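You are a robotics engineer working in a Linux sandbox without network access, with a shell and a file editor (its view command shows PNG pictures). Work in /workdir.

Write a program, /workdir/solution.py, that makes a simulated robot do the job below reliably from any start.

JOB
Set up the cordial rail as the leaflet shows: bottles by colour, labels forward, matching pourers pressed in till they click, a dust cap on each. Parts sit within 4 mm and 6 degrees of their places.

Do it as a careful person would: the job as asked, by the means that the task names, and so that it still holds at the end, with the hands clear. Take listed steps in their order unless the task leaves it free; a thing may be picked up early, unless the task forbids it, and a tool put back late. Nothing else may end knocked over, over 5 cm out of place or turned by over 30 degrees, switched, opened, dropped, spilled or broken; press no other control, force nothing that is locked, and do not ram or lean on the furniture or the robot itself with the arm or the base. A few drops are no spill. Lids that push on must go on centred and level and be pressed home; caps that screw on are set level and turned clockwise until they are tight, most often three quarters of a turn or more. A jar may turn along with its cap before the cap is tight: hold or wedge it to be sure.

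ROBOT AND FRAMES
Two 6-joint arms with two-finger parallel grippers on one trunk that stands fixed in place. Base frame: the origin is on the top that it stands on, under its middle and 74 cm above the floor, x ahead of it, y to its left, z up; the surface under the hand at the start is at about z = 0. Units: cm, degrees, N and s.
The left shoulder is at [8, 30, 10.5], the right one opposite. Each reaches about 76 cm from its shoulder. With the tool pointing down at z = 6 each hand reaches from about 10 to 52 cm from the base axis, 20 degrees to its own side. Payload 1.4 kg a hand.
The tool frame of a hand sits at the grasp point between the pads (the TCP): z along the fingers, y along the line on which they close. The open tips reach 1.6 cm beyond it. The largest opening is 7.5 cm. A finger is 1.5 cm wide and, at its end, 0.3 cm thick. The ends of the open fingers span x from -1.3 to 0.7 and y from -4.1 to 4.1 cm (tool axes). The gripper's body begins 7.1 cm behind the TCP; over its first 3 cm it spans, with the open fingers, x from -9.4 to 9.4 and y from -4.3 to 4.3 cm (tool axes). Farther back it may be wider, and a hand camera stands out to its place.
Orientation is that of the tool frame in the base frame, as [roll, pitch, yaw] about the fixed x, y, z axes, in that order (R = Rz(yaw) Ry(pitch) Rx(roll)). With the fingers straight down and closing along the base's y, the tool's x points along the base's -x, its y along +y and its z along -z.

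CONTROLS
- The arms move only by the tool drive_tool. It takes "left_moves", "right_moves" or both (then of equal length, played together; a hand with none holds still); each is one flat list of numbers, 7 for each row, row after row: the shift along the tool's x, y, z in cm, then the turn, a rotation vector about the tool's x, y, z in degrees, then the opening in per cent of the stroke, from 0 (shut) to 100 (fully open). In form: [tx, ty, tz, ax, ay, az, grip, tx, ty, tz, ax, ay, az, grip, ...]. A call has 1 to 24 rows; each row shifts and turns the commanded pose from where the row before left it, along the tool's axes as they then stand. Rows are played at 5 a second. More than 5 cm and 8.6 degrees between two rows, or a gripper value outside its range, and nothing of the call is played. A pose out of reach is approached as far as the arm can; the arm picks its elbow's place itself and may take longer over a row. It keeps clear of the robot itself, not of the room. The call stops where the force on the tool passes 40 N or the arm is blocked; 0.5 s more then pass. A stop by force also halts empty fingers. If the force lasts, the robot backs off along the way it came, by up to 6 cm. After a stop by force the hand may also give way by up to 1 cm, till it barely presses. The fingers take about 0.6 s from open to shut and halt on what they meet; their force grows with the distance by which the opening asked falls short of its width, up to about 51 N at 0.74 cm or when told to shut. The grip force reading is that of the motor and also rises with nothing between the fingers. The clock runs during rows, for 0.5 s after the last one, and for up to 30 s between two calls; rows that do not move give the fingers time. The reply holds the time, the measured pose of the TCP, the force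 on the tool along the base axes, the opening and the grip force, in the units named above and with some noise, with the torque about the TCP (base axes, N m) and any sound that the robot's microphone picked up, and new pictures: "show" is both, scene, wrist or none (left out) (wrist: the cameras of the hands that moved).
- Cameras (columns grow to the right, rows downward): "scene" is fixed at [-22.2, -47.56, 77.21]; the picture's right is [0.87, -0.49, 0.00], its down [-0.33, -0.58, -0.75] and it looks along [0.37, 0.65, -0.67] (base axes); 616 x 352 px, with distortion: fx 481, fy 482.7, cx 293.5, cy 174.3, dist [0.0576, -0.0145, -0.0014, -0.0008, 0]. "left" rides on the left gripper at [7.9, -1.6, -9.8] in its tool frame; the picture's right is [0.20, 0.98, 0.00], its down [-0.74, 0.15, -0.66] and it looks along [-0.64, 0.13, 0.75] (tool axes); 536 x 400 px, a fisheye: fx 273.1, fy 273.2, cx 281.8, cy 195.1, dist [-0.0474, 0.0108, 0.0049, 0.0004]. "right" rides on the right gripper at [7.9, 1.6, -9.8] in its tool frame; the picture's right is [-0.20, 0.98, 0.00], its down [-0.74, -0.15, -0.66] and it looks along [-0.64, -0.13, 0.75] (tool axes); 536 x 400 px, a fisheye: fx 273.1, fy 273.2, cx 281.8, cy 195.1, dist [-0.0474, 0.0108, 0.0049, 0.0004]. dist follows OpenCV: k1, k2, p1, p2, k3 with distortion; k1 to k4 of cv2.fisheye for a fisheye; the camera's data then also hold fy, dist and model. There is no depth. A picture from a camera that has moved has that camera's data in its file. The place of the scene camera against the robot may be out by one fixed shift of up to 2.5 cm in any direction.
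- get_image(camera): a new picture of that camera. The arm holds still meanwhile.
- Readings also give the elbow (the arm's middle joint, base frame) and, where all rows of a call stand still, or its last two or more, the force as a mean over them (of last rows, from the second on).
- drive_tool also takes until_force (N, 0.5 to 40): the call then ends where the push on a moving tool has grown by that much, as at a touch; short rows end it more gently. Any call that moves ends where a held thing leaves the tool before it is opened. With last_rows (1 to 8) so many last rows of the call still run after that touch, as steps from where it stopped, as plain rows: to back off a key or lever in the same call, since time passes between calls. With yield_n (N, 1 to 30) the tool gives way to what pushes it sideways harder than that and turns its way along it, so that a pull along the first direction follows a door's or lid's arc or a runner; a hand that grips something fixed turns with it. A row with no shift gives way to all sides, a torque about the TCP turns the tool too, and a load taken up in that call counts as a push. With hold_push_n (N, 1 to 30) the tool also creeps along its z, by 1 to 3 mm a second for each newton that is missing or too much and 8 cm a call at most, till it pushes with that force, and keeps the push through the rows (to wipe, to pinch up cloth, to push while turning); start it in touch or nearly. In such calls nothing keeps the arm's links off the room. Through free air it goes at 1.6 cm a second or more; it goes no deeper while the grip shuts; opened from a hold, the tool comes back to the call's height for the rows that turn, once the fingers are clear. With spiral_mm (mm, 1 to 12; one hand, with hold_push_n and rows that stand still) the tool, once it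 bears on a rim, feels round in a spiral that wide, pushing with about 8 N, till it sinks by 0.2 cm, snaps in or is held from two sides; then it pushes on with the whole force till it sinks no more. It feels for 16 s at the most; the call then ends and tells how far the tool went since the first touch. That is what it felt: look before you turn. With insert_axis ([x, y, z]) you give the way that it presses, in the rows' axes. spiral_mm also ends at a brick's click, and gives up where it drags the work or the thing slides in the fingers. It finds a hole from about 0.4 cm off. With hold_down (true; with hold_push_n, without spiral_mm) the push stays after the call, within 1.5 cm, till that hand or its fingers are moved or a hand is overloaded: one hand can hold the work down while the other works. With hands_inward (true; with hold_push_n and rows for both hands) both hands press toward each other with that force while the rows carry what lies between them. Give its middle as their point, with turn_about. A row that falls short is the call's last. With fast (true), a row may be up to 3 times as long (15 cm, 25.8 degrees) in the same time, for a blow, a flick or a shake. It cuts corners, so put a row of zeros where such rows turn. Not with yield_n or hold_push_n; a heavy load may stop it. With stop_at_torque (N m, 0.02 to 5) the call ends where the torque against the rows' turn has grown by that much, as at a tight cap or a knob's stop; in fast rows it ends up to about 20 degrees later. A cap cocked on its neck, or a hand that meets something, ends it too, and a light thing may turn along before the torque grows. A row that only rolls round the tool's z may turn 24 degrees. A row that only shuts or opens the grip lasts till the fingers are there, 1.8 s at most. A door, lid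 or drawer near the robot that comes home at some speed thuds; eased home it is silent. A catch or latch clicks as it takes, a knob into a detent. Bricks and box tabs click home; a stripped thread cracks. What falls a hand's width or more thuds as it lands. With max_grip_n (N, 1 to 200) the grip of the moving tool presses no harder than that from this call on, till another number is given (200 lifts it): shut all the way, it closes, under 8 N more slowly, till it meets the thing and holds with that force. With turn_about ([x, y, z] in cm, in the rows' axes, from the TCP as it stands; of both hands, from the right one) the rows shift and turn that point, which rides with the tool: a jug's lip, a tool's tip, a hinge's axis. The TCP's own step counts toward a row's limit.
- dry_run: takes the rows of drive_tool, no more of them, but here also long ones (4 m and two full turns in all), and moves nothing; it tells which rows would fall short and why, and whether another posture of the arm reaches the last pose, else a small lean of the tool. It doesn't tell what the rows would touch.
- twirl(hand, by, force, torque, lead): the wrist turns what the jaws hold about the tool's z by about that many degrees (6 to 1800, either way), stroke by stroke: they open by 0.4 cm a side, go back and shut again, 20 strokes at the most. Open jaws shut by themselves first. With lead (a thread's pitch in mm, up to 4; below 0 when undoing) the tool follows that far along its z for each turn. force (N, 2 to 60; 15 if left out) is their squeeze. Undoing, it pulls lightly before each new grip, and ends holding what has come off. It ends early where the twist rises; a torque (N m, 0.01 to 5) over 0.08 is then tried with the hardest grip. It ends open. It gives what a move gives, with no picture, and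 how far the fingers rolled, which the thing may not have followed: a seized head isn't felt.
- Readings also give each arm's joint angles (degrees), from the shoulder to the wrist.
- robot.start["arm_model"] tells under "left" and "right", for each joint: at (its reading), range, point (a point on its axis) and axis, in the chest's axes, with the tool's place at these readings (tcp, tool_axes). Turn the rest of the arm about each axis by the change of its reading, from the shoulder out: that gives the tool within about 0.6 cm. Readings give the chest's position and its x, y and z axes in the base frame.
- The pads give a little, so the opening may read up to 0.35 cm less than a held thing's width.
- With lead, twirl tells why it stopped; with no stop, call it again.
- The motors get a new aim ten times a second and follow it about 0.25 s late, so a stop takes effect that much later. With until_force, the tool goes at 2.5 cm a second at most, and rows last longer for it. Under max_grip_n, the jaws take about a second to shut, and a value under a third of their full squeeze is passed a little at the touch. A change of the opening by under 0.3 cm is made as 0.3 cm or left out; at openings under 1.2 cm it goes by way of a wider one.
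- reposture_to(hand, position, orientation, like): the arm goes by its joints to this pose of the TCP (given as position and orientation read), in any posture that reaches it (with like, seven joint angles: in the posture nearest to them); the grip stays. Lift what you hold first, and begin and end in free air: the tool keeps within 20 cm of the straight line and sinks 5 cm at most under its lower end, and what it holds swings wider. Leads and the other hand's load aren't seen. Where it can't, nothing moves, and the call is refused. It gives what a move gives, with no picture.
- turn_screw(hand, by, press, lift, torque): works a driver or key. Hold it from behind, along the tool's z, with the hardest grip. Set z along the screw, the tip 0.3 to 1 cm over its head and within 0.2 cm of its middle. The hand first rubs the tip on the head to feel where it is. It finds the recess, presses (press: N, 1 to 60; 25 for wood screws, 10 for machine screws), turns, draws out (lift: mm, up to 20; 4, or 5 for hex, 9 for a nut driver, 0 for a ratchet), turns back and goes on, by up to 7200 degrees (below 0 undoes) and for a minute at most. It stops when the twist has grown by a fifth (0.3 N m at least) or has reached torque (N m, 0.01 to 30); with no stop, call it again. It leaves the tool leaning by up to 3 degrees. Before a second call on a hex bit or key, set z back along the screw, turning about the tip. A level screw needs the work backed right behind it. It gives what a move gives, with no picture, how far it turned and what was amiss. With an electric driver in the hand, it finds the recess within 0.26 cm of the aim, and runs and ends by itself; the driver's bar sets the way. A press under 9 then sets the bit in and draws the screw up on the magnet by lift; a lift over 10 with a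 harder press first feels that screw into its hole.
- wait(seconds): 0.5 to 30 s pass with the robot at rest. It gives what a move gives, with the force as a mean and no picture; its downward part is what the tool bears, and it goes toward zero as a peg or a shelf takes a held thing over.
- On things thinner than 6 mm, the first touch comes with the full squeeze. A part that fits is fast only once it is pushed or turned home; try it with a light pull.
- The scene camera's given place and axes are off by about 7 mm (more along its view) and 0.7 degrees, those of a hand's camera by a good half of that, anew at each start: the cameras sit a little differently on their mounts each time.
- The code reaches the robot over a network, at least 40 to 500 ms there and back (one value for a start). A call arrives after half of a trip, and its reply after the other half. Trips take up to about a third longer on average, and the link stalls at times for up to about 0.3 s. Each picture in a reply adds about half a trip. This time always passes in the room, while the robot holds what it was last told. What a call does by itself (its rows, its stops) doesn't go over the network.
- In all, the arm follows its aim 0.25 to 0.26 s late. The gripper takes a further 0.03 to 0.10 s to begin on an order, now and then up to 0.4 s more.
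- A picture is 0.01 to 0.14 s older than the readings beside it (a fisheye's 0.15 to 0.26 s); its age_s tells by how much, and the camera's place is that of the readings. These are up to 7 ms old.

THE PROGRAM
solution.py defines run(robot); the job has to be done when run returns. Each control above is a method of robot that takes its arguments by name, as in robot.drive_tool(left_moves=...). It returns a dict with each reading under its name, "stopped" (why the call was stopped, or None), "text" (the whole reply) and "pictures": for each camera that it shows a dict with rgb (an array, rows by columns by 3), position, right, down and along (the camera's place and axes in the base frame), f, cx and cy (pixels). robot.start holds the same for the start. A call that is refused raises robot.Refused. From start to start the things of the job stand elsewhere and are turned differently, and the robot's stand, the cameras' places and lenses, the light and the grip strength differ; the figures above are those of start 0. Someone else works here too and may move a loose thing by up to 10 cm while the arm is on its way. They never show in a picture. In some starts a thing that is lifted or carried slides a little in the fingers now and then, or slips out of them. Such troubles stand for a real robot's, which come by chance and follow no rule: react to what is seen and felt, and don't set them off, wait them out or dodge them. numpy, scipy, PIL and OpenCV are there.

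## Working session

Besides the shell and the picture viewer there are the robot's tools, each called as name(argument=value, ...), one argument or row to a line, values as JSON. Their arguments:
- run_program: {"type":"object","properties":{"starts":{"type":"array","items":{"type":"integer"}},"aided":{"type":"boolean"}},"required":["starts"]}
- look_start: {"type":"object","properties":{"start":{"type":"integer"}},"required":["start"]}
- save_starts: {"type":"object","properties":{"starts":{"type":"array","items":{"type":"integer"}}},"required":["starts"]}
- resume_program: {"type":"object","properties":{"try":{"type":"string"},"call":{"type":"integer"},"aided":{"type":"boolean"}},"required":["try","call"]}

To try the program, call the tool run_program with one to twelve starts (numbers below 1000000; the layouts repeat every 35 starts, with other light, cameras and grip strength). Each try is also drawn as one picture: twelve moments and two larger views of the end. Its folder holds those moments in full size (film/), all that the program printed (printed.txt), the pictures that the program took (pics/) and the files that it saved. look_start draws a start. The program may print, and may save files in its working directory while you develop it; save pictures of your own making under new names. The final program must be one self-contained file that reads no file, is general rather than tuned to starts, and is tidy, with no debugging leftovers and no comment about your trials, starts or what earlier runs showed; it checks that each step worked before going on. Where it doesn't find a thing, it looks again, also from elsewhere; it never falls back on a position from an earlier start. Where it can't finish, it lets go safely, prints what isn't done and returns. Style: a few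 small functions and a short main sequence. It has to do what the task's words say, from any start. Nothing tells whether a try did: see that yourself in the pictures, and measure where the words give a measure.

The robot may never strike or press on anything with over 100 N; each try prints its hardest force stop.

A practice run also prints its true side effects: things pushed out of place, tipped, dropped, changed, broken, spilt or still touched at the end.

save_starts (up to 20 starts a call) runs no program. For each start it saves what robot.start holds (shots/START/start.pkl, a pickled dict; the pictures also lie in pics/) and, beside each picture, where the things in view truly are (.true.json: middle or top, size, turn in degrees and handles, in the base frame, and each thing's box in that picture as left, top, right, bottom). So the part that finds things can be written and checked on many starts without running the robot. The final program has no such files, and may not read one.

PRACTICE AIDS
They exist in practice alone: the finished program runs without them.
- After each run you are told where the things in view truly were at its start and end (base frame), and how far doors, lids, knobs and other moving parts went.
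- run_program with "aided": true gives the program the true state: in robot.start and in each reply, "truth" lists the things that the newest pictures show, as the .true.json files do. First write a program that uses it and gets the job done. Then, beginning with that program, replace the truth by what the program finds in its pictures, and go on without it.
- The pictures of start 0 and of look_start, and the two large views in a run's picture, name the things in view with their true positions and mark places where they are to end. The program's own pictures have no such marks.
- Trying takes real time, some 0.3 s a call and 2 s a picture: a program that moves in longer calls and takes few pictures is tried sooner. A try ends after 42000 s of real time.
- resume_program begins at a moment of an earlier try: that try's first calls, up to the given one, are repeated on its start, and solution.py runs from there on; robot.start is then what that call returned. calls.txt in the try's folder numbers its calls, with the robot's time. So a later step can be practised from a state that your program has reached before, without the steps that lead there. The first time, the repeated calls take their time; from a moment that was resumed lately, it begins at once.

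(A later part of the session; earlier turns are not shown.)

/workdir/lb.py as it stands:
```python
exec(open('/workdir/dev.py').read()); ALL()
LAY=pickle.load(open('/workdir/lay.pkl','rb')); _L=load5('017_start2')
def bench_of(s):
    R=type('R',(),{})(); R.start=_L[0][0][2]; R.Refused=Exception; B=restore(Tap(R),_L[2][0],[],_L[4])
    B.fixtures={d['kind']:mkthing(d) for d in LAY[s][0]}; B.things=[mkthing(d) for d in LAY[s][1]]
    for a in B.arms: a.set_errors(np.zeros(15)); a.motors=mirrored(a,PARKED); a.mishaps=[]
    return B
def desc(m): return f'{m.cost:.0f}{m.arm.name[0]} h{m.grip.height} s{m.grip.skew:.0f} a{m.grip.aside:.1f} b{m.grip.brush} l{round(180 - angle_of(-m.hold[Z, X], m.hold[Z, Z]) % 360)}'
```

```bash
cd /workdir && cat p/a_geom.py p/b_arm.py
```

```text
"""Sets up the cordial rail: bottles by colour, labels forward, pourers pressed in, a dust cap on each.

Units are cm, degrees and N. Poses are 4 x 4 matrices; most functions also take stacks of them.
"""
from collections import deque
from contextlib import suppress
from copy import copy
from dataclasses import dataclass, field, replace
from functools import lru_cache, partial
from itertools import combinations, permutations, product

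import cv2
import numpy as np
from numpy.linalg import inv, norm
from scipy import sparse
from scipy.optimize import least_squares
from scipy.sparse.csgraph import dijkstra
from scipy.spatial.distance import cdist
from scipy.spatial.transform import Rotation

X, Y, Z = 0, 1, 2
UP = np.array([0.0, 0.0, 1.0])


class Setback(Exception):
    """A step did not work out; it may be tried again."""


# ---------------------------------------------------------------- geometry

def shift(x=0.0, y=0.0, z=0.0):
    offset = np.stack(np.broadcast_arrays(x, y, z), -1)
    pose = np.tile(np.eye(4), offset.shape[:-1] + (1, 1))
    pose[..., :3, 3] = offset
    return pose


def turn(axis, angle):
    pose = np.tile(np.eye(4), np.shape(angle) + (1, 1))
    j, k = (axis + 1) % 3, (axis + 2) % 3
    pose[..., j, j] = pose[..., k, k] = np.cos(np.radians(angle))
    pose[..., k, j] = np.sin(np.radians(angle))
    pose[..., j, k] = -pose[..., k, j]
    return pose


def nudge(step):
    """The pose that a shift and a rotation vector lead to."""
    pose = shift(*np.moveaxis(step[..., :3], -1, 0))
    pose[..., :3, :3] = Rotation.from_rotvec(step[..., 3:], degrees=True).as_matrix()
    return pose


def twist(pose):
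    """Shift and rotation vector of a pose: the inverse of nudge."""
    return np.concatenate([pose[..., :3, 3], Rotation.from_matrix(pose[..., :3, :3]).as_rotvec(degrees=True)], -1)


def apply(pose, points):
    return np.atleast_2d(points) @ np.swapaxes(pose[..., :3, :3], -1, -2) + pose[..., None, :3, 3]


def unit(vectors):
    return vectors / (norm(vectors, axis=-1, keepdims=True) + 1e-12)


def angle_of(y, x):
    return np.degrees(np.arctan2(y, x))


def wrap(angle):
    return (angle + 180) % 360 - 180


def level(pose):
    return shift(*pose[:3, 3]) @ turn(Z, angle_of(pose[Y, X], pose[X, X]))


def grid(*axes):
    """All combinations of the given values, one flat array for each axis."""
    return [values.ravel() for values in np.meshgrid(*axes, indexing="ij")]


@dataclass
class Solid:
    """A box about its pose whose sides are grown by a radius: with no width and depth, a cylinder."""
    pose: np.ndarray
    half: tuple
    radius: float = 0.0

    def distance(self, points):
        out = np.abs((points - self.pose[:3, 3]) @ self.pose[:3, :3]) - self.half
        side = np.hypot(np.maximum(out[..., 0], 0), np.maximum(out[..., 1], 0)) - self.radius
        return np.where((side > 0) & (out[..., 2] > 0), np.hypot(side, out[..., 2]), np.maximum(side, out[..., 2]))

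    def hides(self, points, eye):
        """Whether it stands between points and an eye."""
        start, way = (points - self.pose[:3, 3]) @ self.pose[:3, :3], (eye - points) @ self.pose[:3, :3] + 1e-9
        half = (self.half + np.array([1, 1, 0]) * self.radius) * np.sign(way)
        enter, leave = ((-half - start) / way).max(-1).clip(0.01), ((half - start) / way).min(-1).clip(None, 1)
        nearest = np.clip(-(start * way)[..., :2].sum(-1) / (way * way)[..., :2].sum(-1), enter, leave)
        return (enter < leave) & (norm((start + nearest[..., None] * way)[..., :2], axis=-1) < self.radius + norm(self.half[:2]))


def pointing(origin, direction):
    x, y, z = np.moveaxis(direction, -1, 0)
    return shift(*np.moveaxis(origin, -1, 0)) @ turn(Z, angle_of(y, x)) @ turn(Y, angle_of(np.hypot(x, y), z))


def rod(start, end, radius):
    span = np.subtract(end, start)
    return Solid(pointing(start + span / 2, span), (0, 0, norm(span) / 2), radius)


# ---------------------------------------------------------------- kinematics

BASES = {"left": np.array([6.0, 30.0, 10.5]), "right": np.array([6.0, -30.0, 10.5])}
SHOULDER, UPPER, FORE, WRIST, HAND, CRANK, BEND = 2.0, 26.4, 25.22, 7.4, 16.6, 4.4, 13.76
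LOWEST = np.array([-144.0, -86.0, 22.0, -86.0, -80.0, -117.0])
HIGHEST = np.array([144.0, 116.0, 172.0, 86.0, 80.0, 117.0])
JOINT_AXES = (Z, Y, Y, Y, X, Z)
LINK_WEIGHTS = ((1, (0, 0, UPPER / 2), 12.8), (2, (0, 0, FORE / 2), 8.8), (3, (0, 0, WRIST), 4.9), (5, (0.3, 0, 7), 8.8))


def links(base, joints):
    """The frames of the six joints and, last, that of the tool."""
    q = np.moveaxis(joints, -1, 0)
    steps = (shift(*base), shift(SHOULDER), shift(z=UPPER), shift(z=FORE), shift(z=WRIST), np.eye(4))
    frames = [np.eye(4)]
    for step, axis, angle in zip(steps, JOINT_AXES, (q[0], q[1], q[2] - BEND, q[3] + BEND, q[4], q[5])):
        frames.append(frames[-1] @ step @ turn(axis, angle))
    return frames[1:] + [frames[-1] @ shift(CRANK, 0, HAND)]


def joints_for(base, tool):
    """Joint angles that put the tool at a pose; NaN where it is too far."""
    x, y, z = np.moveaxis(apply(tool, (-CRANK, 0, -HAND))[..., 0, :] - base, -1, 0)
    swing = angle_of(y, x)
    hand = turn(Z, -swing) @ tool
    dip = (np.arctan2(hand[..., 0, 2], hand[..., 2, 2]) + 1) % (2 * np.pi) - 1
    out, up = np.hypot(x, y) - SHOULDER - WRIST * np.sin(dip), z - WRIST * np.cos(dip)
    cosine = (out ** 2 + up ** 2 - UPPER ** 2 - FORE ** 2) / (2 * UPPER * FORE)
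    elbow = np.arccos(np.where(np.abs(cosine) < 1, cosine, np.nan))
    lean = np.arctan2(out, up) - np.arctan2(FORE * np.sin(elbow), UPPER + FORE * cosine)
    return np.stack([swing, np.degrees(lean), np.degrees(elbow) + BEND, np.degrees(dip - lean - elbow) - BEND,
                     -np.degrees(np.arcsin(np.clip(hand[..., 1, 2], -1, 1))),
                     angle_of(hand[..., 1, 0], hand[..., 1, 1])], -1)


def torques(frames, point, force):
    """Joint torques (N m) from a force at a point."""
    return np.stack([(np.cross(point - frame[..., :3, 3], force) * frame[..., :3, axis]).sum(-1)
                     for frame, axis in zip(frames, JOINT_AXES)], -1) / 100


def sag(joints, load=0.0):
    """How far the links hang beyond their motors, through play and flex, with a weight in the hand."""
    frames = links(np.zeros(3), joints)
    torque = sum(torques(frames, apply(frames[link], middle)[..., 0, :], -weight * UP) * (np.arange(6) <= link)
                 for link, middle, weight in LINK_WEIGHTS + ((6, (0, 0, 0), load),))
    play = np.tanh(torque / (1, 0.5, 0.5, 0.1, 0.1, 0.1)) * (0, 0.21, 0.2, 0.27, 0.19, 0.19)
    return play + torque * (0, 0.04, 0.04, 0.17, 0.17, 0.17)


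def body_balls(name, gap):
    """Balls (x, y, z, radius) that fill the upper arm, the forearm, the wrist and the hand, by their frame's index."""
    fingers = [(x, side * (gap / 2 + radius), z, radius) for side in (-1, 1)
               for z, back, front, radius, count in ((1.45, -0.7, 0.45, 0.15, 2), (0.7, -1.25, 0.55, 0.2, 3),
                                                     (-0.2, -1.9, 0.6, 0.28, 3), (-1.4, -2.9, 0.7, 0.45, 3),
                                                     (-2.8, -4.1, 0.75, 0.8, 3), (-4.5, -6.1, 0.9, 1.3, 3),
                                                     (-6.3, -9.0, 1.1, 1.5, 4))
               for x in np.linspace(back + radius, front - radius, count)]
    plate = [(x, y, -8.7, 2.2) for x in (-7.9, -4.2, -0.5) for y in (-2.9, 0, 2.9)]
    side = np.sign(MOUNTS[name][Y, 3])
    camera = [(8.7, 1.75 * side, -10.7, 2.4), (5, side, -11.2, 1.9), (1.5, 0, -11.2, 1.9)]
    return {1: np.array([(0, 0, z, 4.2) for z in np.linspace(19, UPPER, 3)]),
            2: np.array([(-4.5 * (1 - z / FORE), 0, z, 4.3) for z in np.linspace(2, FORE, 6)]),
            3: np.array([(-6.6, 0, WRIST, 4.3), (-5, 0, 4, 3.5)]),
            6: np.array(fingers + plate + camera + [(-CRANK, 0, z, 3.8) for z in (-12, -15.5, -19)])}


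# ---------------------------------------------------------------- cameras

MOUNTS = {"left": shift(7.87, -1.45, -9.75) @ turn(Z, 78.35) @ turn(X, -41.07),
          "right": shift(7.99, 1.62, -9.74) @ turn(Z, 101.75) @ turn(X, -41.07)}


def project(lens, points):
    """Pixels of points that are given in the frame of a hand's fisheye camera."""
    off_axis = np.hypot(points[..., 0], points[..., 1]) + 1e-9
    angle = np.arctan2(off_axis, points[..., 2])
    scale = angle * np.polyval([*lens["dist"][::-1], 1], angle ** 2) / off_axis
    return points[..., :2] * scale[..., None] * (lens["f"], lens["fy"]) + (lens["cx"], lens["cy"])


def sight_lines(lens, pixels):
    """Unit vectors through pixels, in the camera's frame."""
    flat = (np.asarray(pixels, float) - (lens["cx"], lens["cy"])) / (lens["f"], lens["fy"])
    bent = angle = norm(flat, axis=-1, keepdims=True) + 1e-9
    for _ in range(6):
        angle = bent / np.polyval([*lens["dist"][::-1], 1], angle ** 2)
    return np.concatenate([flat / bent * np.sin(angle), np.cos(angle)], -1)


# ---------------------------------------------------------------- driving an arm

FRICTION = np.array([0.45, 0.85, 1.05, 1.0, 0.75, 0.7])
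STIFFNESS = np.radians([80, 80, 80, 10, 10, 10])
LEVERS = np.array([0.7, 0.7, 0.6, 0.42, 0.3, 0.15])
STROKE = 7.5
RANDOM = np.random.default_rng(0)


def refined(path, step):
    """A path of postures with more of them in between, about so many cm apart."""
    return np.vstack([np.linspace(a, b, int(norm((b - a) * LEVERS) / step) + 2) for a, b in zip(path, path[1:])])


def paced(path, pace):
    """One posture for each row along a path, easing in and out."""
    path = refined(path, 1.0)
    tools = links(np.zeros(3), path)[-1]
    covered = np.r_[0, np.cumsum(norm(twist(inv(tools[:-1]) @ tools[1:]) * (1, 1, 1, 0.5, 0.5, 0.5), axis=1) + 1e-6)]
    rows = np.arange(1, covered[-1] / pace + 5)
    marks = np.cumsum(np.minimum(rows, rows[::-1]).clip(0, 4))
    return np.transpose([np.interp(marks / marks[-1] * covered[-1], covered, angles) for angles in path.T])


def spring(motors, load):
    """How far the soft motors have to be aimed beyond their place to bear a load, or to press with a negative one."""
    frames = links(np.zeros(3), motors)
    return torques(frames, frames[-1][..., :3, 3], load * UP) / STIFFNESS


class Arm:
    """One arm. Its motors are what the robot reads; its joints are where the links really stand."""

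    def __init__(self, robot, name, bench):
        self.robot, self.name, self.bench, self.lens = robot, name, bench, robot.start["pictures"][name]
        self.heading, self.friction, self.opening, self.load = np.zeros(6), FRICTION, STROKE, 0.0
        self.handled = self.held = self.held_by = self.in_hand = self.tip_pixels = self.table_colour = None
        self.mishaps = []
        self.set_errors(np.zeros(15))
        self.read(robot.start)
        self.first_bent, self.first_position = self.bent, robot.start[name + "_position"]
        self.aim, self.command = self.motors, self.reading

    def set_errors(self, errors):
        """Takes on six joint offsets, the shift and turn of the camera on its mount, and the shift of the base."""
        self.errors, self.offsets = errors, errors[:6]
        self.mount, self.base = MOUNTS[self.name] @ nudge(errors[6:12]), BASES[self.name] + errors[12:]

    def read(self, reply):
        roll, pitch, yaw = reply[self.name + "_orientation"]
        self.reading = shift(*reply[self.name + "_position"]) @ turn(Z, yaw) @ turn(Y, pitch) @ turn(X, roll)
        self.motors, self.gap = joints_for(BASES[self.name], self.reading), reply[self.name + "_finger_gap"]
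        self.posture = reply[self.name + "_joint angles"]
        if self.handled:
            self.handled.clicked |= any(sound in str(reply.get("heard")) for sound in ("click", "snap"))
        if self.held:
            self.held.pose = self.tool @ self.in_hand

    @property
    def other(self):
        return self.bench.arms[self is self.bench.arms[0]]

    @property
    def bent(self):
        return self.motors + sag(self.motors, self.load) - self.heading * (0.16, 0, 0, 0, 0, 0)

    @property
    def joints(self):
        return self.bent + self.offsets

    @property
    def tool(self):
        return links(self.base, self.joints)[-1]

    def leeway(self, joints):
        """How far postures are from the end of a joint's range, or from bringing the wrist over the base."""
        wrist = UPPER * np.sin(np.radians(joints[..., 1])) + FORE * np.sin(np.radians(joints[..., 1:3].sum(-1) - BEND))
        wrist = SHOULDER + wrist + WRIST * np.sin(np.radians(joints[..., 1:4].sum(-1)))
        ranges = np.minimum(joints - self.offsets - LOWEST, HIGHEST - joints + self.offsets).min(-1)
        return np.nan_to_num(np.minimum(ranges, 3 * (wrist - 4)), nan=-99)

    def solve(self, tools):
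        joints = joints_for(self.base, tools)
        if np.min(self.leeway(joints)) < -2:
            raise Setback("a pose is out of reach")
        return joints

    def play(self, aims, **options):
        """Sends motor angles as steps of the tool. A stop ends a press; a row that falls short leaves it on."""
        rows, before, self.bench.busy = [], self.command, self
        for tool in links(BASES[self.name], np.array(aims))[-1]:
            whole = twist(inv(self.command) @ tool)
            for left in range(int(max(norm(whole[:3]) / 4.8, norm(whole[3:]) / 8.4)) + 1, 0, -1):
                step = np.round(twist(inv(self.command) @ tool) / left, 2)
                self.command = self.command @ nudge(step)
                rows += [*step.tolist(), round(100 * self.opening / STROKE, 1)]
        for first in range(0, len(rows), 7 * 24):
            try:
                reply = self.robot.drive_tool(**{self.name + "_moves": rows[first:first + 7 * 24]}, **options)
            except self.robot.Refused as refusal:
                raise Setback(str(refusal)) from refusal
            self.read(reply)
            if reply["stopped"] or "out of reach" in reply["text"]:
                if reply["stopped"] or self.load >= 0:
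                    self.aim, before, self.load = self.motors, self.reading, max(self.load, 0)
                self.command = before
                raise Setback(reply["stopped"] or f"the {self.name} arm fell short")
        self.aim = aims[-1]

    def follow(self, path, pace=3.5):
        """Moves through postures, leading each motor by its friction, which it learns on the way."""
        goals = paced(np.vstack([self.joints, path]), pace) - self.offsets
        reached, run, aims = self.motors, np.zeros(6), []
        for goal in goals - sag(goals, self.load):
            moving = np.abs(goal - reached) > np.where(np.sign(goal - reached) == self.heading, 0, 0.2)
            heading = np.where(moving, np.sign(goal - reached), self.heading)
            run = run * (heading == self.heading) + moving * np.abs(goal - reached)
            reached, self.heading = np.where(moving, goal, reached), heading
            aims.append(reached + heading * self.friction + spring(reached, self.load))
        self.play(aims + aims[-1:])
        felt = np.clip(self.lead * self.heading, 0.4 * FRICTION, 1.6 * FRICTION)
        self.friction = np.where(run > 1.5, 0.65 * self.friction + 0.35 * felt, self.friction)

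    @property
    def lead(self):
        return self.aim - self.motors - spring(self.motors, self.load)

    def line_to(self, tool, step):
        whole = twist(inv(self.tool) @ tool)
        count = int(norm(whole * (1, 1, 1, 0.1, 0.1, 0.1)) / step) + 1
        return self.tool @ nudge(np.outer(np.arange(1, count + 1) / count, whole))

    def slide(self, tool):
        self.follow(self.solve(self.line_to(tool, 0.5)), pace=1.0)
        self.expect(tool)

    def expect(self, tool):
        note("lag", None, None, norm((self.tool - tool)[:3, 3]))
        if norm((self.tool - tool)[:3, 3]) > 1.3 + 0.6 * abs(self.load):
            raise Setback(f"the {self.name} hand is held up")

    def correct(self, tool):
        """One step toward a pose nearby; no motor leads by much more than its friction, so a touch stays light."""
        step = self.solve(tool) - self.joints
        moving = np.abs(step) * LEVERS > np.where(np.sign(step) == self.heading, 0.01, 0.06)
        lead = np.clip(self.lead * np.sign(step), 0.75 * self.friction, 2 * self.friction) * np.sign(step)
        self.heading = np.where(moving, np.sign(step), self.heading)
        self.play(self.aim + np.outer((0.6, 1, 1), moving * (step + lead - self.lead)))

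    def creep(self, tool, step, tolerance):
        """Goes to a pose nearby in small steps, correcting each by the readings."""
        for pose in self.line_to(tool, step)[:-1]:
            self.correct(pose)
            self.expect(pose)
        for _ in range(7):
            if norm(np.r_[(self.tool - tool)[:3, 3] * (1, 1, 0.5), 0.08 * twist(inv(tool) @ self.tool)[3:]]) > tolerance:
                self.correct(tool)

    def bear(self, load, joints):
        """Eases over to aiming at a posture with a load in the hand, or pressing down there with a negative one."""
        rows, self.load = int(abs(load - self.load) / 1.5) + 3, load
        aim = joints - self.offsets - sag(self.motors, load) + self.heading * self.friction + spring(self.motors, load)
        self.play(np.linspace(self.aim, aim, rows)[1:])

    def relax(self):
        """Eases off until the motors neither push nor pull."""
        for _ in range(1 + (self.load < 0)):
            rest = self.motors + sag(self.motors, self.load) - sag(self.motors)
            rows, self.load = int(abs(self.load) / 2.5) + 3, 0.0
            self.play(np.linspace(self.aim, rest, rows)[1:])

    def grip(self, opening, force=200):
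        self.opening = min(opening, STROKE)
        self.play([self.aim] * 4, max_grip_n=force)

    def take_command(self):
        """Makes sure of the commanded pose, which rows only move by steps that the robot may cut short."""
        command = links(BASES[self.name], self.aim)[-1]
        angles = Rotation.from_matrix(command[:3, :3]).as_euler("xyz", degrees=True)
        with suppress(self.robot.Refused):
            self.read(self.robot.reposture_to(hand=self.name, position=command[:3, 3].tolist(),
                                              orientation=angles.tolist(), like=self.posture))
            self.command = command
```

```bash
cd /workdir && cat p/f_move.py; cat p/x_tap.py; cat n.py; cat t120.py
```

```text
# ---------------------------------------------------------------- keeping clear

PARKED = np.array([35.0, -50, 116, -6, 0, 0])
CLEAR_SIGHT = unit(np.array([0, -0.35, 1]))
# Where the robot will not let a hand come, to keep clear of its own body.
KEEP_OUT = [rod((0, 0, 0), (0, 0, 5), 5.3)] + [Solid(shift(x, y), half, radius) for x, y, _ in BASES.values()
                                               for half, radius in (((3.8, 10.2, 7.1), 1.1), ((0, 0, 15.5), 6.2))]


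class Bench:
    """The arms and all that is known about the table."""

    def __init__(self, robot):
        self.arms = [Arm(robot, name, self) for name in BASES]
        self.fixtures, self.things, self.cramped, self.tries, self.busy = {}, [], [], [], self.arms[0]
        self.views, self.looks = deque(maxlen=30), 0

    def solids(self, *ignored):
        """All that stands in the room, but for some things and what is carried."""
        carried = [arm.held for arm in self.arms]
        return robot_solids() + [solid for thing in (*self.fixtures.values(), *self.things)
                                 if thing not in ignored and thing.base not in carried for solid in thing.solids()]


def limbs(arm, joints):
    """Solids round an arm in a posture, and round what it carries."""
    frames = links(arm.base, joints)
    shoulder, elbow, wrist = (frame[:3, 3] for frame in frames[1:4])
    palm, fingers, camera = apply(frames[6], ((-CRANK, 0, -6), (-1, 0, -1.5), (10, 0, -11)))
    return ([rod(shoulder, elbow, 7.5), rod(elbow, wrist, 7), rod(wrist, palm, 8), rod(palm, fingers, 3.5), rod(palm, camera, 3.5)]
            + [solid for thing in arm.bench.things if thing.base is arm.held for solid in thing.solids()])


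def unsure_zones(bench):
    return [rod(thing.middle * (1, 1, -4), thing.middle * (1, 1, 2), 9) for thing in bench.things if thing.unsure]


def obstacles(bench, *ignored):
    return KEEP_OUT + bench.solids(*ignored)


def clearance(arm, joints, solids, gap, thing=None, in_hand=None, floor=0.0):
    """For each posture, the least room between the arm, with a thing in its hand, and the solids or the table."""
    frames, balls = links(arm.base, joints), body_balls(arm.name, gap)
    parts = [(frames[index], own) for index, own in balls.items()] + ([(frames[6] @ in_hand, thing.balls())] if thing else [])
    room = np.full(len(joints), 10.0)
    for frame, own in parts if len(joints) else ():
        middle = own[:, :3].mean(0)
        middles, span = apply(frame, middle)[:, 0], (norm(own[:, :3] - middle, axis=1) + own[:, 3]).max()
        centres = apply(frame, own[:, :3])
        room = np.minimum(room, (centres[..., Z] - own[:, 3]).min(1) - floor)
        for solid in solids:
            near = solid.distance(middles) - span < room
            if near.any():
                room[near] = np.minimum(room[near], (solid.distance(centres[near]) - own[:, 3]).min(1))
    return room


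def waypoints(arm, ends, count):
    """Random postures about and above the way between two, with the hand tilted much as it is on that way."""
    noise = RANDOM.normal((0, -0.6, -0.6, 0, 0, 0), (0.8, 1, 1, 0.6, 0.3, 0.4), (count, 6)) * RANDOM.uniform(3, 40, (count, 1))
    noise[:, 3] -= noise[:, 1] + noise[:, 2]
    nodes = ends[0] + RANDOM.uniform(-0.4, 1.4, (count, 1)).clip(0, 1) * (ends[1] - ends[0]) + noise
    return nodes.clip(LOWEST + arm.offsets + 4, HIGHEST + arm.offsets - 4)


def route(arm, goal):
    """Postures that lead to a goal with as much room as can be had, and keep a held bottle about upright."""
    ends, groups = np.array([arm.joints, goal]), (arm.bench.solids(), KEEP_OUT, unsure_zones(arm.bench), limbs(arm.other, arm.other.joints))

    def rooms(joints):
        return np.array([clearance(arm, joints, solids, arm.gap, arm.held, arm.in_hand) for solids in groups if solids])

    def margin(joints):
        free, near_ends = rooms(joints), (end_rooms[:, None] - 0.25 + 0.2 * cdist(joints * LEVERS, ends * LEVERS)).min(-1)
        allowed = arm.leeway(joints) >= min(0, arm.leeway(ends).min())
        if arm.held and arm.held.kind == "bottle":
            upright = (links(arm.base, np.vstack([ends, joints]))[-1] @ arm.in_hand)[:, Z, Z]
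            allowed &= upright[2:] > upright[:2].min() - 0.08
        return np.where(allowed, np.where(free < near_ends, free, np.inf).min(0), -9)

    end_rooms = rooms(ends)
    for least in (5, 3.5, 3, 2.5, 2, 1.6, 1.3, 1.1, 1):
        nodes = waypoints(arm, ends, 600)
        path = shortest_path(np.vstack([ends, nodes[margin(nodes) > least][:90]]),
                             lambda a, b: margin(refined((a, b), 1.0)).min() > least)
        if path is not None:
            return path
    raise Setback(f"the {arm.name} arm finds no free way")


def shortest_path(nodes, is_free):
    """The way from the first node to the second; edges are checked when it would take them, and doubted beside blocked ones."""
    apart = cdist(nodes * LEVERS, nodes * LEVERS)
    lengths, checked = apart + 4, set()
    for _ in range(200):
        before = dijkstra(lengths, indices=1, return_predecessors=True)[1]
        if before[0] < 0:
            break
        path = [0]
        while path[-1] != 1:
            path.append(before[path[-1]])
        for edge in sorted(set(zip(path, path[1:])) - checked, key=min):
            if not is_free(*nodes[list(edge)]):
                doubt = 1 + 0.15 * np.exp(-np.maximum.outer(*apart[list(edge)]) / 15)
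                lengths *= doubt * doubt.T
                lengths[edge] = lengths[edge[::-1]] = 0
                break
            checked.add(edge)
        else:
            return nodes[path[1:]]
    return None


def mirrored(arm, joints):
    side = np.sign(arm.base[Y])
    return np.multiply(joints, (side, 1, 1, 1, side, side))


def park(arm):
    if np.abs(arm.joints - mirrored(arm, PARKED)).max() > 10:
        arm.follow(route(arm, mirrored(arm, PARKED)))


def travel(arm, joints, looks=()):
    """Goes to a posture; so many cm before it, it looks whether the loose things are still where they were."""
    if not arm.other.held:
        park(arm.other)
    path = refined(np.vstack([arm.joints, route(arm, joints)]), 1.0)
    steps = norm(np.diff(links(arm.base, path)[-1][:, :3, 3], axis=0), axis=1)
    *legs, last = np.split(path, np.searchsorted(np.cumsum(steps), steps.sum() - np.array(looks)))
    for leg in filter(len, legs):
        arm.follow(leg)
        watch(look(arm))
    arm.follow(last, pace=2.5 if arm.held else 3.5)
    arm.take_command()


def back_off(arm, solids):
    """Draws a hand a little way back from where it is, by the way with the most room."""
    ways = unit(RANDOM.normal(0, 0.7, (150, 3)) - arm.tool[:3, Z])
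    paths = joints_for(arm.base, shift(*np.multiply.outer(ways.T, np.arange(1, 6))) @ arm.tool)
    usable = arm.leeway(paths).min(1) > min(0, arm.leeway(arm.joints))
    room = clearance(arm, paths[usable].reshape(-1, 6), solids, arm.gap, arm.held, arm.in_hand)
    costs = np.exp(-room).reshape(-1, 5).mean(1) - 0.3 * ways[usable] @ (UP if arm.held else -arm.tool[:3, Z])
    if usable.any():
        arm.follow(paths[usable][costs.argmin()], pace=1.0)


def look(arm):
    view = View(arm, arm.robot.get_image(camera=arm.name)["pictures"][arm.name]["rgb"])
    arm.bench.views.append(view)
    arm.bench.looks += 1
    return view


def watch(view):
    bench, other = view.arm.bench, limbs(view.arm.other, view.arm.other.joints)
    for thing in bench.things:
        if not thing.place and not thing.unsure and gone(thing, view, obstacles(bench, thing) + unsure_zones(bench) + other):
            thing.unsure, thing.since = True, view.number
            raise Setback(f"the {thing.name} is no longer where it was")


def viewpoint(arm, things, dislike):
    """The cost of the best posture for a look at some things, and that posture; dislike rates the directions to the eye."""
    axes = np.vstack([apply(thing.pose, np.outer(np.linspace(-0.5, thing.length, 4), UP)) for thing in things])
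    points, mask = np.vstack(axes[:, None] + ring(2.2, 0, np.arange(0, 360, 120))), open_pixels(arm, arm.gap)
    other = limbs(arm.other, arm.other.joints if arm.other.held else mirrored(arm.other, PARKED))
    best = RANDOM.uniform(LOWEST, HIGHEST, (250, 6))
    for spread in (40, 15, 8, 4):
        joints = np.vstack([best, RANDOM.normal(best.repeat(100, 0), spread)])
        joints = joints[arm.leeway(joints) > 4]
        cameras = links(arm.base, joints)[-1] @ arm.mount
        eyes, sights = cameras[:, :3, 3], cameras[:, :3, 3] - axes.mean(0)
        cost = (np.abs(norm(sights, axis=1) - 20) + 0.06 * norm((joints - arm.joints) * LEVERS, axis=1) + dislike(unit(sights))
                + 80 * (1 + (unit(sights) * (cameras[:, :3, :3] @ CLEAR_SIGHT)).sum(1)))
        few = cost.argsort()[:300]
        covered = sample(mask, project(arm.lens, apply(inv(cameras[few]), points))) == 0
        for solid in arm.bench.solids(*things) + other[:5]:
            covered |= solid.hides(points, eyes[few, None])
        room = clearance(arm, joints[few], obstacles(arm.bench) + unsure_zones(arm.bench) + other, arm.gap)
        cost = cost[few] + 80 * covered.mean(1) + 100 * (4 - room).clip(0)
        best = joints[few[cost.argsort()[:30]]]
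    return cost.min(), best[0]


def look_at(bench, things, earlier):
    """A free hand's picture of things, across the earlier ones or else across a lying thing; a label's edge is to show."""
    def dislike(sights):
        cost = 60 * (sights[:, Z] - (0.38 if things[0].middle[Z] > 7 else 0.75)) ** 2
        if things[0].kind == "bottle":
            x, y, _ = (sights @ things[0].pose[:3, :3]).T
            cost += np.abs(np.abs(angle_of(y, x)) - 52) / 3
        if not things[0].upright and not earlier:
            cost += 150 * (sights @ things[0].pose[:3, Z]) ** 2
        return cost + sum(30 * (unit(sights[:, :2]) @ unit((view.eye - things[0].middle)[:2])) ** 2 for view in earlier[-1:])

    options = [(*viewpoint(arm, things, dislike), arm) for arm in bench.arms if not arm.held]
    cost, joints, arm = min(options, key=lambda option: option[0])
    if cost > 250:
        raise Setback(f"the {things[0].name} cannot be looked at")
    travel(arm, joints)
    return look(arm)

import pickle,sys,time,traceback,os
np.set_printoptions(precision=2,suppress=True,linewidth=200)
class Tap:
    def __init__(s,robot):
        global TAP; TAP=s
        s.known={}; s.V=[]; s.r=robot; s.start=robot.start; s.Refused=robot.Refused; s.log=[('start',{},s.strip(robot.start))]; s.notes=[]; s.states=[]; s.t0=time.time()
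    def strip(s,r):
        if 'truth' in r: r={**r,'truth':[s.known.setdefault(repr(t),t) for t in ({a:b for a,b in t.items() if 'box' not in a} for t in r['truth'])]}
        return {k:({c:{a:b for a,b in p.items() if a!='rgb'} for c,p in v.items()} if k=='pictures' else v) for k,v in r.items()}
    def __getattr__(s,n):
        def f(**k):
            r=getattr(s.r,n)(**k); s.log.append((n,k,s.strip(r))); return r
        return f
def tdump(t): return t and {k:(v.copy() if isinstance(v,np.ndarray) else v) for k,v in vars(t).items() if not isinstance(v,Place)}
def note(tag,thing=None,view=None,*a):
    if view and view.exact: thing=replace(thing,pose=view.tool@view.arm.mount@inv(view.pose)@thing.pose)
    TAP.notes.append((len(TAP.log)-1,tag,tdump(thing),view and view.index,a))
_init=View.__init__
def _vinit(s,*a):
    s.meta={}; _init(s,*a); s.index=s.number; s.meta.update(arm=s.arm.name,bent=s.bent,gap=s.gap,call=len(TAP.log)-1,run=None,truth=TAP.log[-1][2].get('truth')); TAP.V.append(s.meta)
    b=cv2.imencode('.jpg',s.rgb,[cv2.IMWRITE_JPEG_QUALITY,93,cv2.IMWRITE_JPEG_SAMPLING_FACTOR,cv2.IMWRITE_JPEG_SAMPLING_FACTOR_444])[1].tobytes(); n=f'frames{s.number//300}.bin'
    with open(n,'ab') as f: s.meta['jpg']=(n,f.tell(),len(b)); f.write(b)
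_place=View.place
def _vplace(s,play): _place(s,play); s.meta['play']=play
View.place=_vplace
View.__init__=_vinit
def state(bench,tag=''):
    TAP.states.append(dict(call=len(TAP.log)-1,tag=tag,n=len(TAP.V),things=[tdump(t) for t in bench.things],fix=[tdump(t) for t in bench.fixtures.values()],
      extra={'cramped':bench.cramped},
      places=[t.place and (t.place.offset,bench.things.index(t.place.seat) if t.place.seat in bench.things else -1,t.place.entry,t.place.colour) for t in bench.things],
      arms=[{**{k:v for k,v in vars(a).items() if k not in('robot','bench','held','lens','held_by','handled')},'held':bench.things.index(a.held) if a.held in bench.things else None,'held_by':a.held_by and vars(a.held_by)} for a in bench.arms]))
def save(bench):
    V=TAP.V
    pickle.dump((TAP.log,TAP.notes,TAP.states,V,{a.name:a.lens for a in bench.arms}),open('log.pkl','wb'))
def restore(robot,S,V,lens):
    robot.start={**robot.start,'pictures':lens}; bench=Bench(robot)
    def th(d): t=Thing.__new__(Thing); vars(t).update(pickle.loads(pickle.dumps(d))); return t
    bench.things=[th(d) for d in S['things']]; bench.fixtures={d['kind']:th(d) for d in S['fix']}; vars(bench).update(S['extra'])
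    for a,d in zip(bench.arms,S['arms']): vars(a).update(d); a.held=None if d['held'] is None else bench.things[d['held']]; a.held_by=a.held_by and Grip(**{k:v for k,v in a.held_by.items() if k in Grip.__dataclass_fields__})
    for t,p in zip(bench.things,S.get('places',())): t.place=p and Place(p[0],bench.things[p[1]] if p[1]>=0 else bench.fixtures['rail'],*p[2:])
    if 'opened' in globals(): bench.views=[]
    for d in V:
        v=View.__new__(View); vars(v).update(d); v.meta={k:x for k,x in d.items() if k!='rgb'}; TAP.V.append(v.meta); v.arm=bench.arms[d['arm']=='right']; v.features=v.tints=None; v.exact=False; v.index=v.number=bench.looks; v.place(v.play); bench.looks+=1
        if 'opened' in globals() or v.rgb.size>9: bench.views.append(v)
    return bench
import glob
def load5(run):
    L=pickle.load(open(f'/workdir/runs/{run}/log.pkl','rb'))
    if run[:3] in('026','028','029'):
        for s in L[2]: s['n']=sum(v['call']<=s['call'] for v in L[3])
    return L
def with_pics(run,log,V):
    for d in V: d['run']=d['run'] or run; d['rgb']=np.zeros((1,1,3),np.uint8)
    for d in V if 'opened' in globals() else V[-30:]:
        if 'jpg' in d and os.path.exists(n:=f"/workdir/runs/{d['run']}/{d['jpg'][0]}"): d['rgb']=cv2.imdecode(np.fromfile(n,np.uint8,d['jpg'][2],offset=d['jpg'][1]),1)
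    return V
def resumed(robot,run,k):
    log,notes,S,V,lens=load5(run); return restore(robot,S[k],with_pics(run,log,V[:S[k]['n']]),lens)
exec(open('/workdir/dev.py').read()); ALL()
notes_of(sys.argv[1],*map(int,sys.argv[2:4]),tags=sys.argv[4:] or None)
exec(open('/workdir/lb.py').read())
log,notes,S,V,lens=load5('039_start383'); k=[i for i,s in enumerate(S) if s['call']<=2038][-1]
R=type('R',(),{})(); R.start=log[0][2]; R.Refused=Exception; B=restore(Tap(R),S[k],[],lens)
bot=[t for t in B.things if t.name=='green bottle'][0]; a=B.arms[0]
t=Thing('cap',shift(*bot.pose[:3,3])@shift(z=17.7)); spins=np.arange(0,360,3)
for name,Sol in (('all',obstacles(B)),('no yellow/red',obstacles(B,*[u for u in B.things if u.colour in(0,1)]))):
  print(name)
  for l in range(40,121,5):
    g=replace(GRIPS['cap'][0],leans=(l,)); T=t.pose@turn(Z,spins)@g.holds()[0,0]
    out=[]
    for b in (0,.7):
        c=awkwardness(a,t,replace(g,brush=b),T,Sol); ok=np.isfinite(c); out.append(f'b{b} q4:{np.round(joints_for(a.base,T[ok])[:,4]).astype(int)[[0,-1]] if ok.any() else ""} n{ok.sum()} c{c.min():.0f}')
    print(' ',l,*out)
```

```bash
cd /workdir && export OMP_NUM_THREADS=1 && python3 n.py 039_start383 0 4000 move setback 2>&1 | cut -c1-210 | head -90
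```

```text
80 move purple bottle 12.11 left h15.3/s0/a0.0/b0 70 True
105 setback  the purple bottle cannot be looked at
138 move purple bottle 9.85 left h15.3/s0/a0.0/b0 70 True
161 setback  stopped in row 10 (left hand): the held thing left the tool; the commanded pose is now the measured one
187 move purple bottle 11.62 left h15.3/s0/a0.0/b0 70 True
216 setback  the right arm finds no free way
250 move purple bottle 9.50 left h15.3/s0/a0.0/b0 80 True
308 setback  the left hand is held up
327 move purple pourer 16.53 right h2.5/s0/a0.0/b0 90 False
367 move purple pourer 8.48 left h4.3/s0/a0.0/b0 100 True
482 move cap 0.42 right h3.7/s0/a0.0/b0 20 False
531 move cap 0.65 right h3.7/s0/a0.0/b0 20 False
577 move cap 0.77 right h3.7/s0/a0.0/b0 20 False
624 move cap 1.05 right h3.7/s0/a0.0/b0 20 False
674 move cap 27.10 left h4.2/s0/a0.0/b0 60 False
697 setback  the cap has slipped out
722 move cap 8.09 left h3.7/s0/a0.0/b0 100 True
732 setback  the cap is not where it was
751 move cap 29.49 left h4.2/s0/a0.0/b0 50 False
803 move cap 8.87 left h3.7/s0/a0.0/b0 100 True
918 move red bottle 1.96 right h8.8/s0/a0.0/b0 30 True
998 move green bottle 12.21 left h8.8/s0/a0.0/b0 30 False
1054 move green bottle 6.77 left h15.3/s0/a0.0/b0 50 True
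1074 setback  the right arm finds no free way
1106 move green bottle 7.60 left h15.3/s0/a0.0/b0 60 True
1132 setback  the left arm fell short
1162 move green bottle 9.09 left h15.3/s0/a0.0/b0 60 True
1183 setback  the left arm fell short
1214 move green bottle 9.30 left h8.8/s0/a0.0/b0 60 True
1270 setback  the left arm fell short
1297 move green bottle 16.17 left h15.3/s0/a0.0/b0 80 True
1400 move yellow bottle 12.98 right h8.8/s0/a0.0/b0 30 False
1460 move yellow bottle 6.35 left h15.3/s0/a0.0/b0 40 True
1535 move green pourer 15.89 right h4.3/s0/a0.0/b0 -50 False
1583 move green pourer 7.92 left h4.3/s0/a0.0/b0 80 True
1711 move red pourer 6.04 right h4.3/s0/a0.0/b0 40 True
1823 move yellow pourer 16.82 right h2.5/s0/a0.0/b0 -80 False
1864 move yellow pourer 6.93 left h4.3/s0/a0.0/b0 70 True
1989 move cap 21.29 right h3.7/s0/a0.0/b0 50 False
2038 move cap 9.81 left h3.7/s0/a0.0/b0 100 True
2062 setback  the cap cannot be set down as it is held
2095 move cap 22.89 right h3.7/s0/a0.0/b0 -50 False
2149 move cap 11.66 left h3.7/s0/a0.0/b0 100 True
2170 setback  stopped in row 10 (left hand): the held thing left the tool; the commanded pose is now the measured one
2193 move cap 9.89 left h3.7/s0/a0.0/b0 100 True
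2211 setback  the cap cannot be set down as it is held
2245 move cap 10.40 left h3.7/s0/a0.0/b0 100 True
2260 setback  the cap cannot be set down as it is held
2292 move cap 10.23 left h3.7/s0/a0.0/b0 100 True
2307 setback  the cap cannot be set down as it is held
2341 move cap 12.65 left h3.7/s0/a0.0/b0 100 True
2356 setback  the cap cannot be set down as it is held
2390 move cap 10.38 left h3.7/s0/a0.0/b0 100 True
2403 setback  the cap cannot be set down as it is held
2436 move cap 11.04 left h3.7/s0/a0.0/b0 100 True
2452 setback  the cap cannot be set down as it is held
2487 move cap 10.18 left h3.7/s0/a0.0/b0 100 True
2503 setback  the cap cannot be set down as it is held
2537 move cap 10.95 left h3.7/s0/a0.0/b0 100 True
2551 setback  the cap cannot be set down as it is held
2576 move cap 7.05 left h3.7/s0/a0.0/b0 80 True
2703 move cap 7.81 left h3.7/s0/a0.0/b0 60 True
2779 setback  the left arm fell short
```

```bash
cd /workdir && export OMP_NUM_THREADS=1 && python3 n.py 039_start348 0 5000 move setback 2>&1 | cut -c1-210 | head -120
```

```text
80 move purple bottle 12.06 left h15.3/s0/a0.0/b0 70 True
109 setback  the purple bottle cannot be looked at
140 move purple bottle 9.63 left h15.3/s0/a0.0/b0 70 True
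166 setback  the purple bottle cannot be looked at
199 move purple bottle 9.90 left h15.3/s0/a0.0/b0 80 True
279 move purple pourer 16.17 right h4.3/s0/a0.0/b0 100 False
321 move purple pourer 7.10 left h4.3/s0/a0.0/b0 90 True
365 setback  the left hand is held up
432 move cap 0.41 right h3.7/s0/a0.0/b0 20 False
478 move cap 0.65 right h3.7/s0/a0.0/b0 20 False
522 move cap 1.14 right h3.7/s0/a0.0/b0 20 False
576 move cap 0.74 right h3.7/s0/a0.0/b0 20 False
625 move cap 0.38 right h3.7/s0/a0.0/b0 30 False
671 move cap 0.40 left h3.7/s0/a0.0/b0 20 False
729 move cap 0.34 right h3.7/s0/a0.0/b0 30 False
770 move cap 0.35 right h3.7/s0/a0.0/b0 30 False
817 move cap 38.52 right h4.2/s0/a0.0/b0 -40 False
842 setback  the cap cannot be set down as it is held
880 move cap 23.34 left h3.7/s0/a0.0/b0 50 False
935 move cap 9.38 left h3.7/s0/a0.0/b0 100 True
950 setback  stopped in row 21 (left hand): the held thing left the tool; the commanded pose is now the measured one
975 move cap 0.36 right h3.7/s0/a0.0/b0 40 False
1029 move red bottle 2.01 right h8.8/s0/a0.0/b0 30 True
1106 move green bottle 12.26 left h8.8/s0/a0.0/b0 30 False
1161 move green bottle 7.04 left h15.3/s0/a0.0/b0 50 True
1181 setback  the right arm finds no free way
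1211 move green bottle 7.43 left h8.8/s0/a0.0/b0 70 True
1303 move green bottle 9.23 left h8.8/s0/a0.0/b0 70 True
1363 move yellow bottle 12.32 right h8.8/s0/a0.0/b0 30 False
1422 move yellow bottle 4.84 left h15.3/s0/a0.0/b0 40 True
1445 setback  the yellow bottle cannot be looked at
1477 move yellow bottle 4.40 left h15.3/s0/a0.0/b0 40 True
1558 move red pourer 6.20 right h4.3/s0/a0.0/b0 40 True
1674 move green pourer 15.81 right h4.3/s0/a0.0/b0 -50 False
1699 setback  the green pourer cannot be set down as it is held
1729 move green pourer 6.40 left h4.3/s0/a0.0/b0 80 True
1838 move yellow pourer 14.92 right h2.5/s0/a0.0/b0 -80 False
1880 move yellow pourer 5.91 left h4.3/s0/a0.0/b0 70 True
2001 move cap 4.97 left h3.7/s0/a0.0/b0 50 True
2116 move cap 4.22 left h3.7/s0/a0.0/b0 40 True
2243 move cap 27.58 left h3.7/s0/a0.0/b0 50 False
2260 setback  stopped in row 9 (left hand): the held thing left the tool; the commanded pose is now the measured one
2284 move cap 11.33 left h4.2/s0/a0.0/b0 70 True
2302 setback  the left arm fell short
2337 move cap 10.73 left h3.7/s0/a0.0/b0 100 True
2355 setback  the cap cannot be set down as it is held
2386 move cap 33.81 left h3.7/s0/a0.0/b0 50 False
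2439 move cap 11.15 left h4.2/s0/a0.0/b0 70 True
2453 setback  the left arm fell short
2487 move cap 11.64 left h3.7/s0/a0.0/b0 100 True
2499 setback  the cap cannot be set down as it is held
2534 move cap 11.56 left h3.7/s0/a0.0/b0 100 True
2549 setback  the cap cannot be set down as it is held
2583 move cap 10.83 left h3.7/s0/a0.0/b0 100 True
2605 setback  the cap cannot be set down as it is held
2640 move cap 11.36 left h3.7/s0/a0.0/b0 100 True
2661 setback  the cap cannot be set down as it is held
2694 move cap 11.25 left h3.7/s0/a0.0/b0 100 True
2708 setback  the cap cannot be set down as it is held
2742 move cap 11.35 left h3.7/s0/a0.0/b0 100 True
2756 setback  the cap cannot be set down as it is held
2789 move cap 11.19 left h3.7/s0/a0.0/b0 100 True
2811 setback  the cap cannot be set down as it is held
```

```bash
cd /workdir && export OMP_NUM_THREADS=1 && cat short.py | head -30; python3 short.py 039_start348 039_start383 2>&1 | cut -c1-420 | head -40; python3 t120.py 2>&1 | head -20
```

```text
exec(open('/workdir/dev.py').read()); ALL()
for run in sys.argv[1:]:
    log=load5(run)[0]
    for i,(n,k,r) in enumerate(log):
        if n=='drive_tool' and (r['stopped'] or 'out of reach' in r['text']):
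            h='left' if 'left_moves' in k else 'right'
            print(run,i,h,r[h+'_joint angles'],r[h+'_position'],[l[:260] for l in r['text'].split('\n') if 'out of reach' in l or 'stopped in' in l])
039_start348 950 left [7.5, -23.5, 0.0, 66.0, 80.0, 94.4, 85.1] [29.29, 23.83, 43.43] ['stopped in row 21 (left hand): the held thing left the tool; the commanded pose is now the measured one']
039_start348 2260 left [66.9, -33.9, 0.0, 142.7, 45.5, 134.7, 54.1] [22.07, 15.66, 9.49] ['stopped in row 9 (left hand): the held thing left the tool; the commanded pose is now the measured one']
039_start348 2302 left [87.1, 33.4, 0.0, 45.9, 34.5, 121.5, 8.7] [17.05, -27.28, 30.24] ['left hand out of reach, approached as far as the arm can: row 13 (row 13: the arm would meet the other arm; short by 0.8 cm and 1.0 degrees)']
039_start348 2453 left [88.7, 37.9, 0.0, 35.5, 43.8, 128.6, 17.8] [16.65, -26.73, 30.65] ['left hand out of reach, approached as far as the arm can: row 17 (row 17: the arm would meet the other arm; short by 1.2 cm and 1.0 degrees)']
039_start383 161 left [-17.6, -16.5, 0.0, 118.9, 37.9, 24.7, -52.4] [37.62, 25.69, 21.23] ['stopped in row 10 (left hand): the held thing left the tool; the commanded pose is now the measured one']
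039_start383 1132 left [87.7, 40.2, 0.0, 44.1, 41.1, 120.5, 19.9] [15.47, -28.44, 22.72] ['left hand out of reach, approached as far as the arm can: row 6 (row 6: the arm would meet the other arm; short by 0.7 cm and 0.0 degrees)']
039_start383 1183 left [87.9, 40.3, 0.0, 43.1, 43.0, 121.6, 21.0] [15.53, -28.0, 22.78] ['left hand out of reach, approached as far as the arm can: row 22 (row 22: the arm would meet the other arm; short by 0.9 cm and 0.0 degrees)']
039_start383 1270 left [73.5, 39.4, 0.0, 73.9, 11.0, 57.1, -23.7] [15.73, -29.5, 10.82] ['left hand out of reach, approached as far as the arm can: row 1 (row 1: the arm would meet the other arm; short by 0.6 cm and 1.0 degrees)']
039_start383 2170 left [53.5, 17.3, 0.0, 95.5, 57.8, 82.3, -30.1] [26.79, 1.91, 7.3] ['stopped in row 10 (left hand): the held thing left the tool; the commanded pose is now the measured one']
039_start383 2553 left [31.7, -6.6, 0.0, 114.5, 62.3, 88.5, -6.6] [26.38, 17.48, 10.5] ['stopped in row 12 (left hand): the held thing left the tool; the commanded pose is now the measured one']
039_start383 2779 left [97.0, 39.2, 0.0, 29.7, 78.9, 143.7, 53.3] [11.38, -18.91, 26.97] ['left hand out of reach, approached as far as the arm can: row 18 (row 18: the arm would meet the other arm; short by 0.9 cm and 1.0 degrees)']
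all
  40 b0 q4: n0 cinf b0.7 q4: n0 cinf
  45 b0 q4: n0 cinf b0.7 q4: n0 cinf
  50 b0 q4: n0 cinf b0.7 q4: n0 cinf
  55 b0 q4: n0 cinf b0.7 q4: n0 cinf
  60 b0 q4:[  3 -13] n6 c7 b0.7 q4:[  7 -13] n7 c7
  65 b0 q4:[ 34 -34] n12 c7 b0.7 q4:[ 34 -34] n15 c6
  70 b0 q4:[ 46 -46] n18 c6 b0.7 q4:[ 46 -46] n19 c4
  75 b0 q4:[ 55 -49] n8 c5 b0.7 q4:[ 55 -55] n23 c4
  80 b0 q4:[ 67 -47] n6 c6 b0.7 q4:[ 67 -51] n16 c3
  85 b0 q4:[ 75 -45] n5 c5 b0.7 q4:[ 75 -48] n10 c3
  90 b0 q4:[73 63] n4 c6 b0.7 q4:[ 73 -45] n8 c4
  95 b0 q4:[73 63] n4 c6 b0.7 q4:[ 73 -41] n7 c3
  100 b0 q4:[71 65] n3 c5 b0.7 q4:[71 59] n5 c3
  105 b0 q4: n0 cinf b0.7 q4:[60 60] n1 c28
  110 b0 q4: n0 cinf b0.7 q4: n0 cinf
  115 b0 q4: n0 cinf b0.7 q4: n0 cinf
  120 b0 q4: n0 cinf b0.7 q4: n0 cinf
no yellow/red
  40 b0 q4: n0 cinf b0.7 q4: n0 cinf
```

```bash
cd /workdir && ls runs/039_start383 | head; ls runs/039_start383/film | head -20
```

```text
calls.txt
film
film.png
frames0.bin
frames1.bin
frames2.bin
log.pkl
pics
printed.txt
solution.py
00_0s.png
01_85s.png
02_264s.png
03_526s.png
04_1011s.png
05_1394s.png
06_2130s.png
07_2912s.png
08_3590s.png
09_4192s.png
10_5161s.png
11_5771s.png
```

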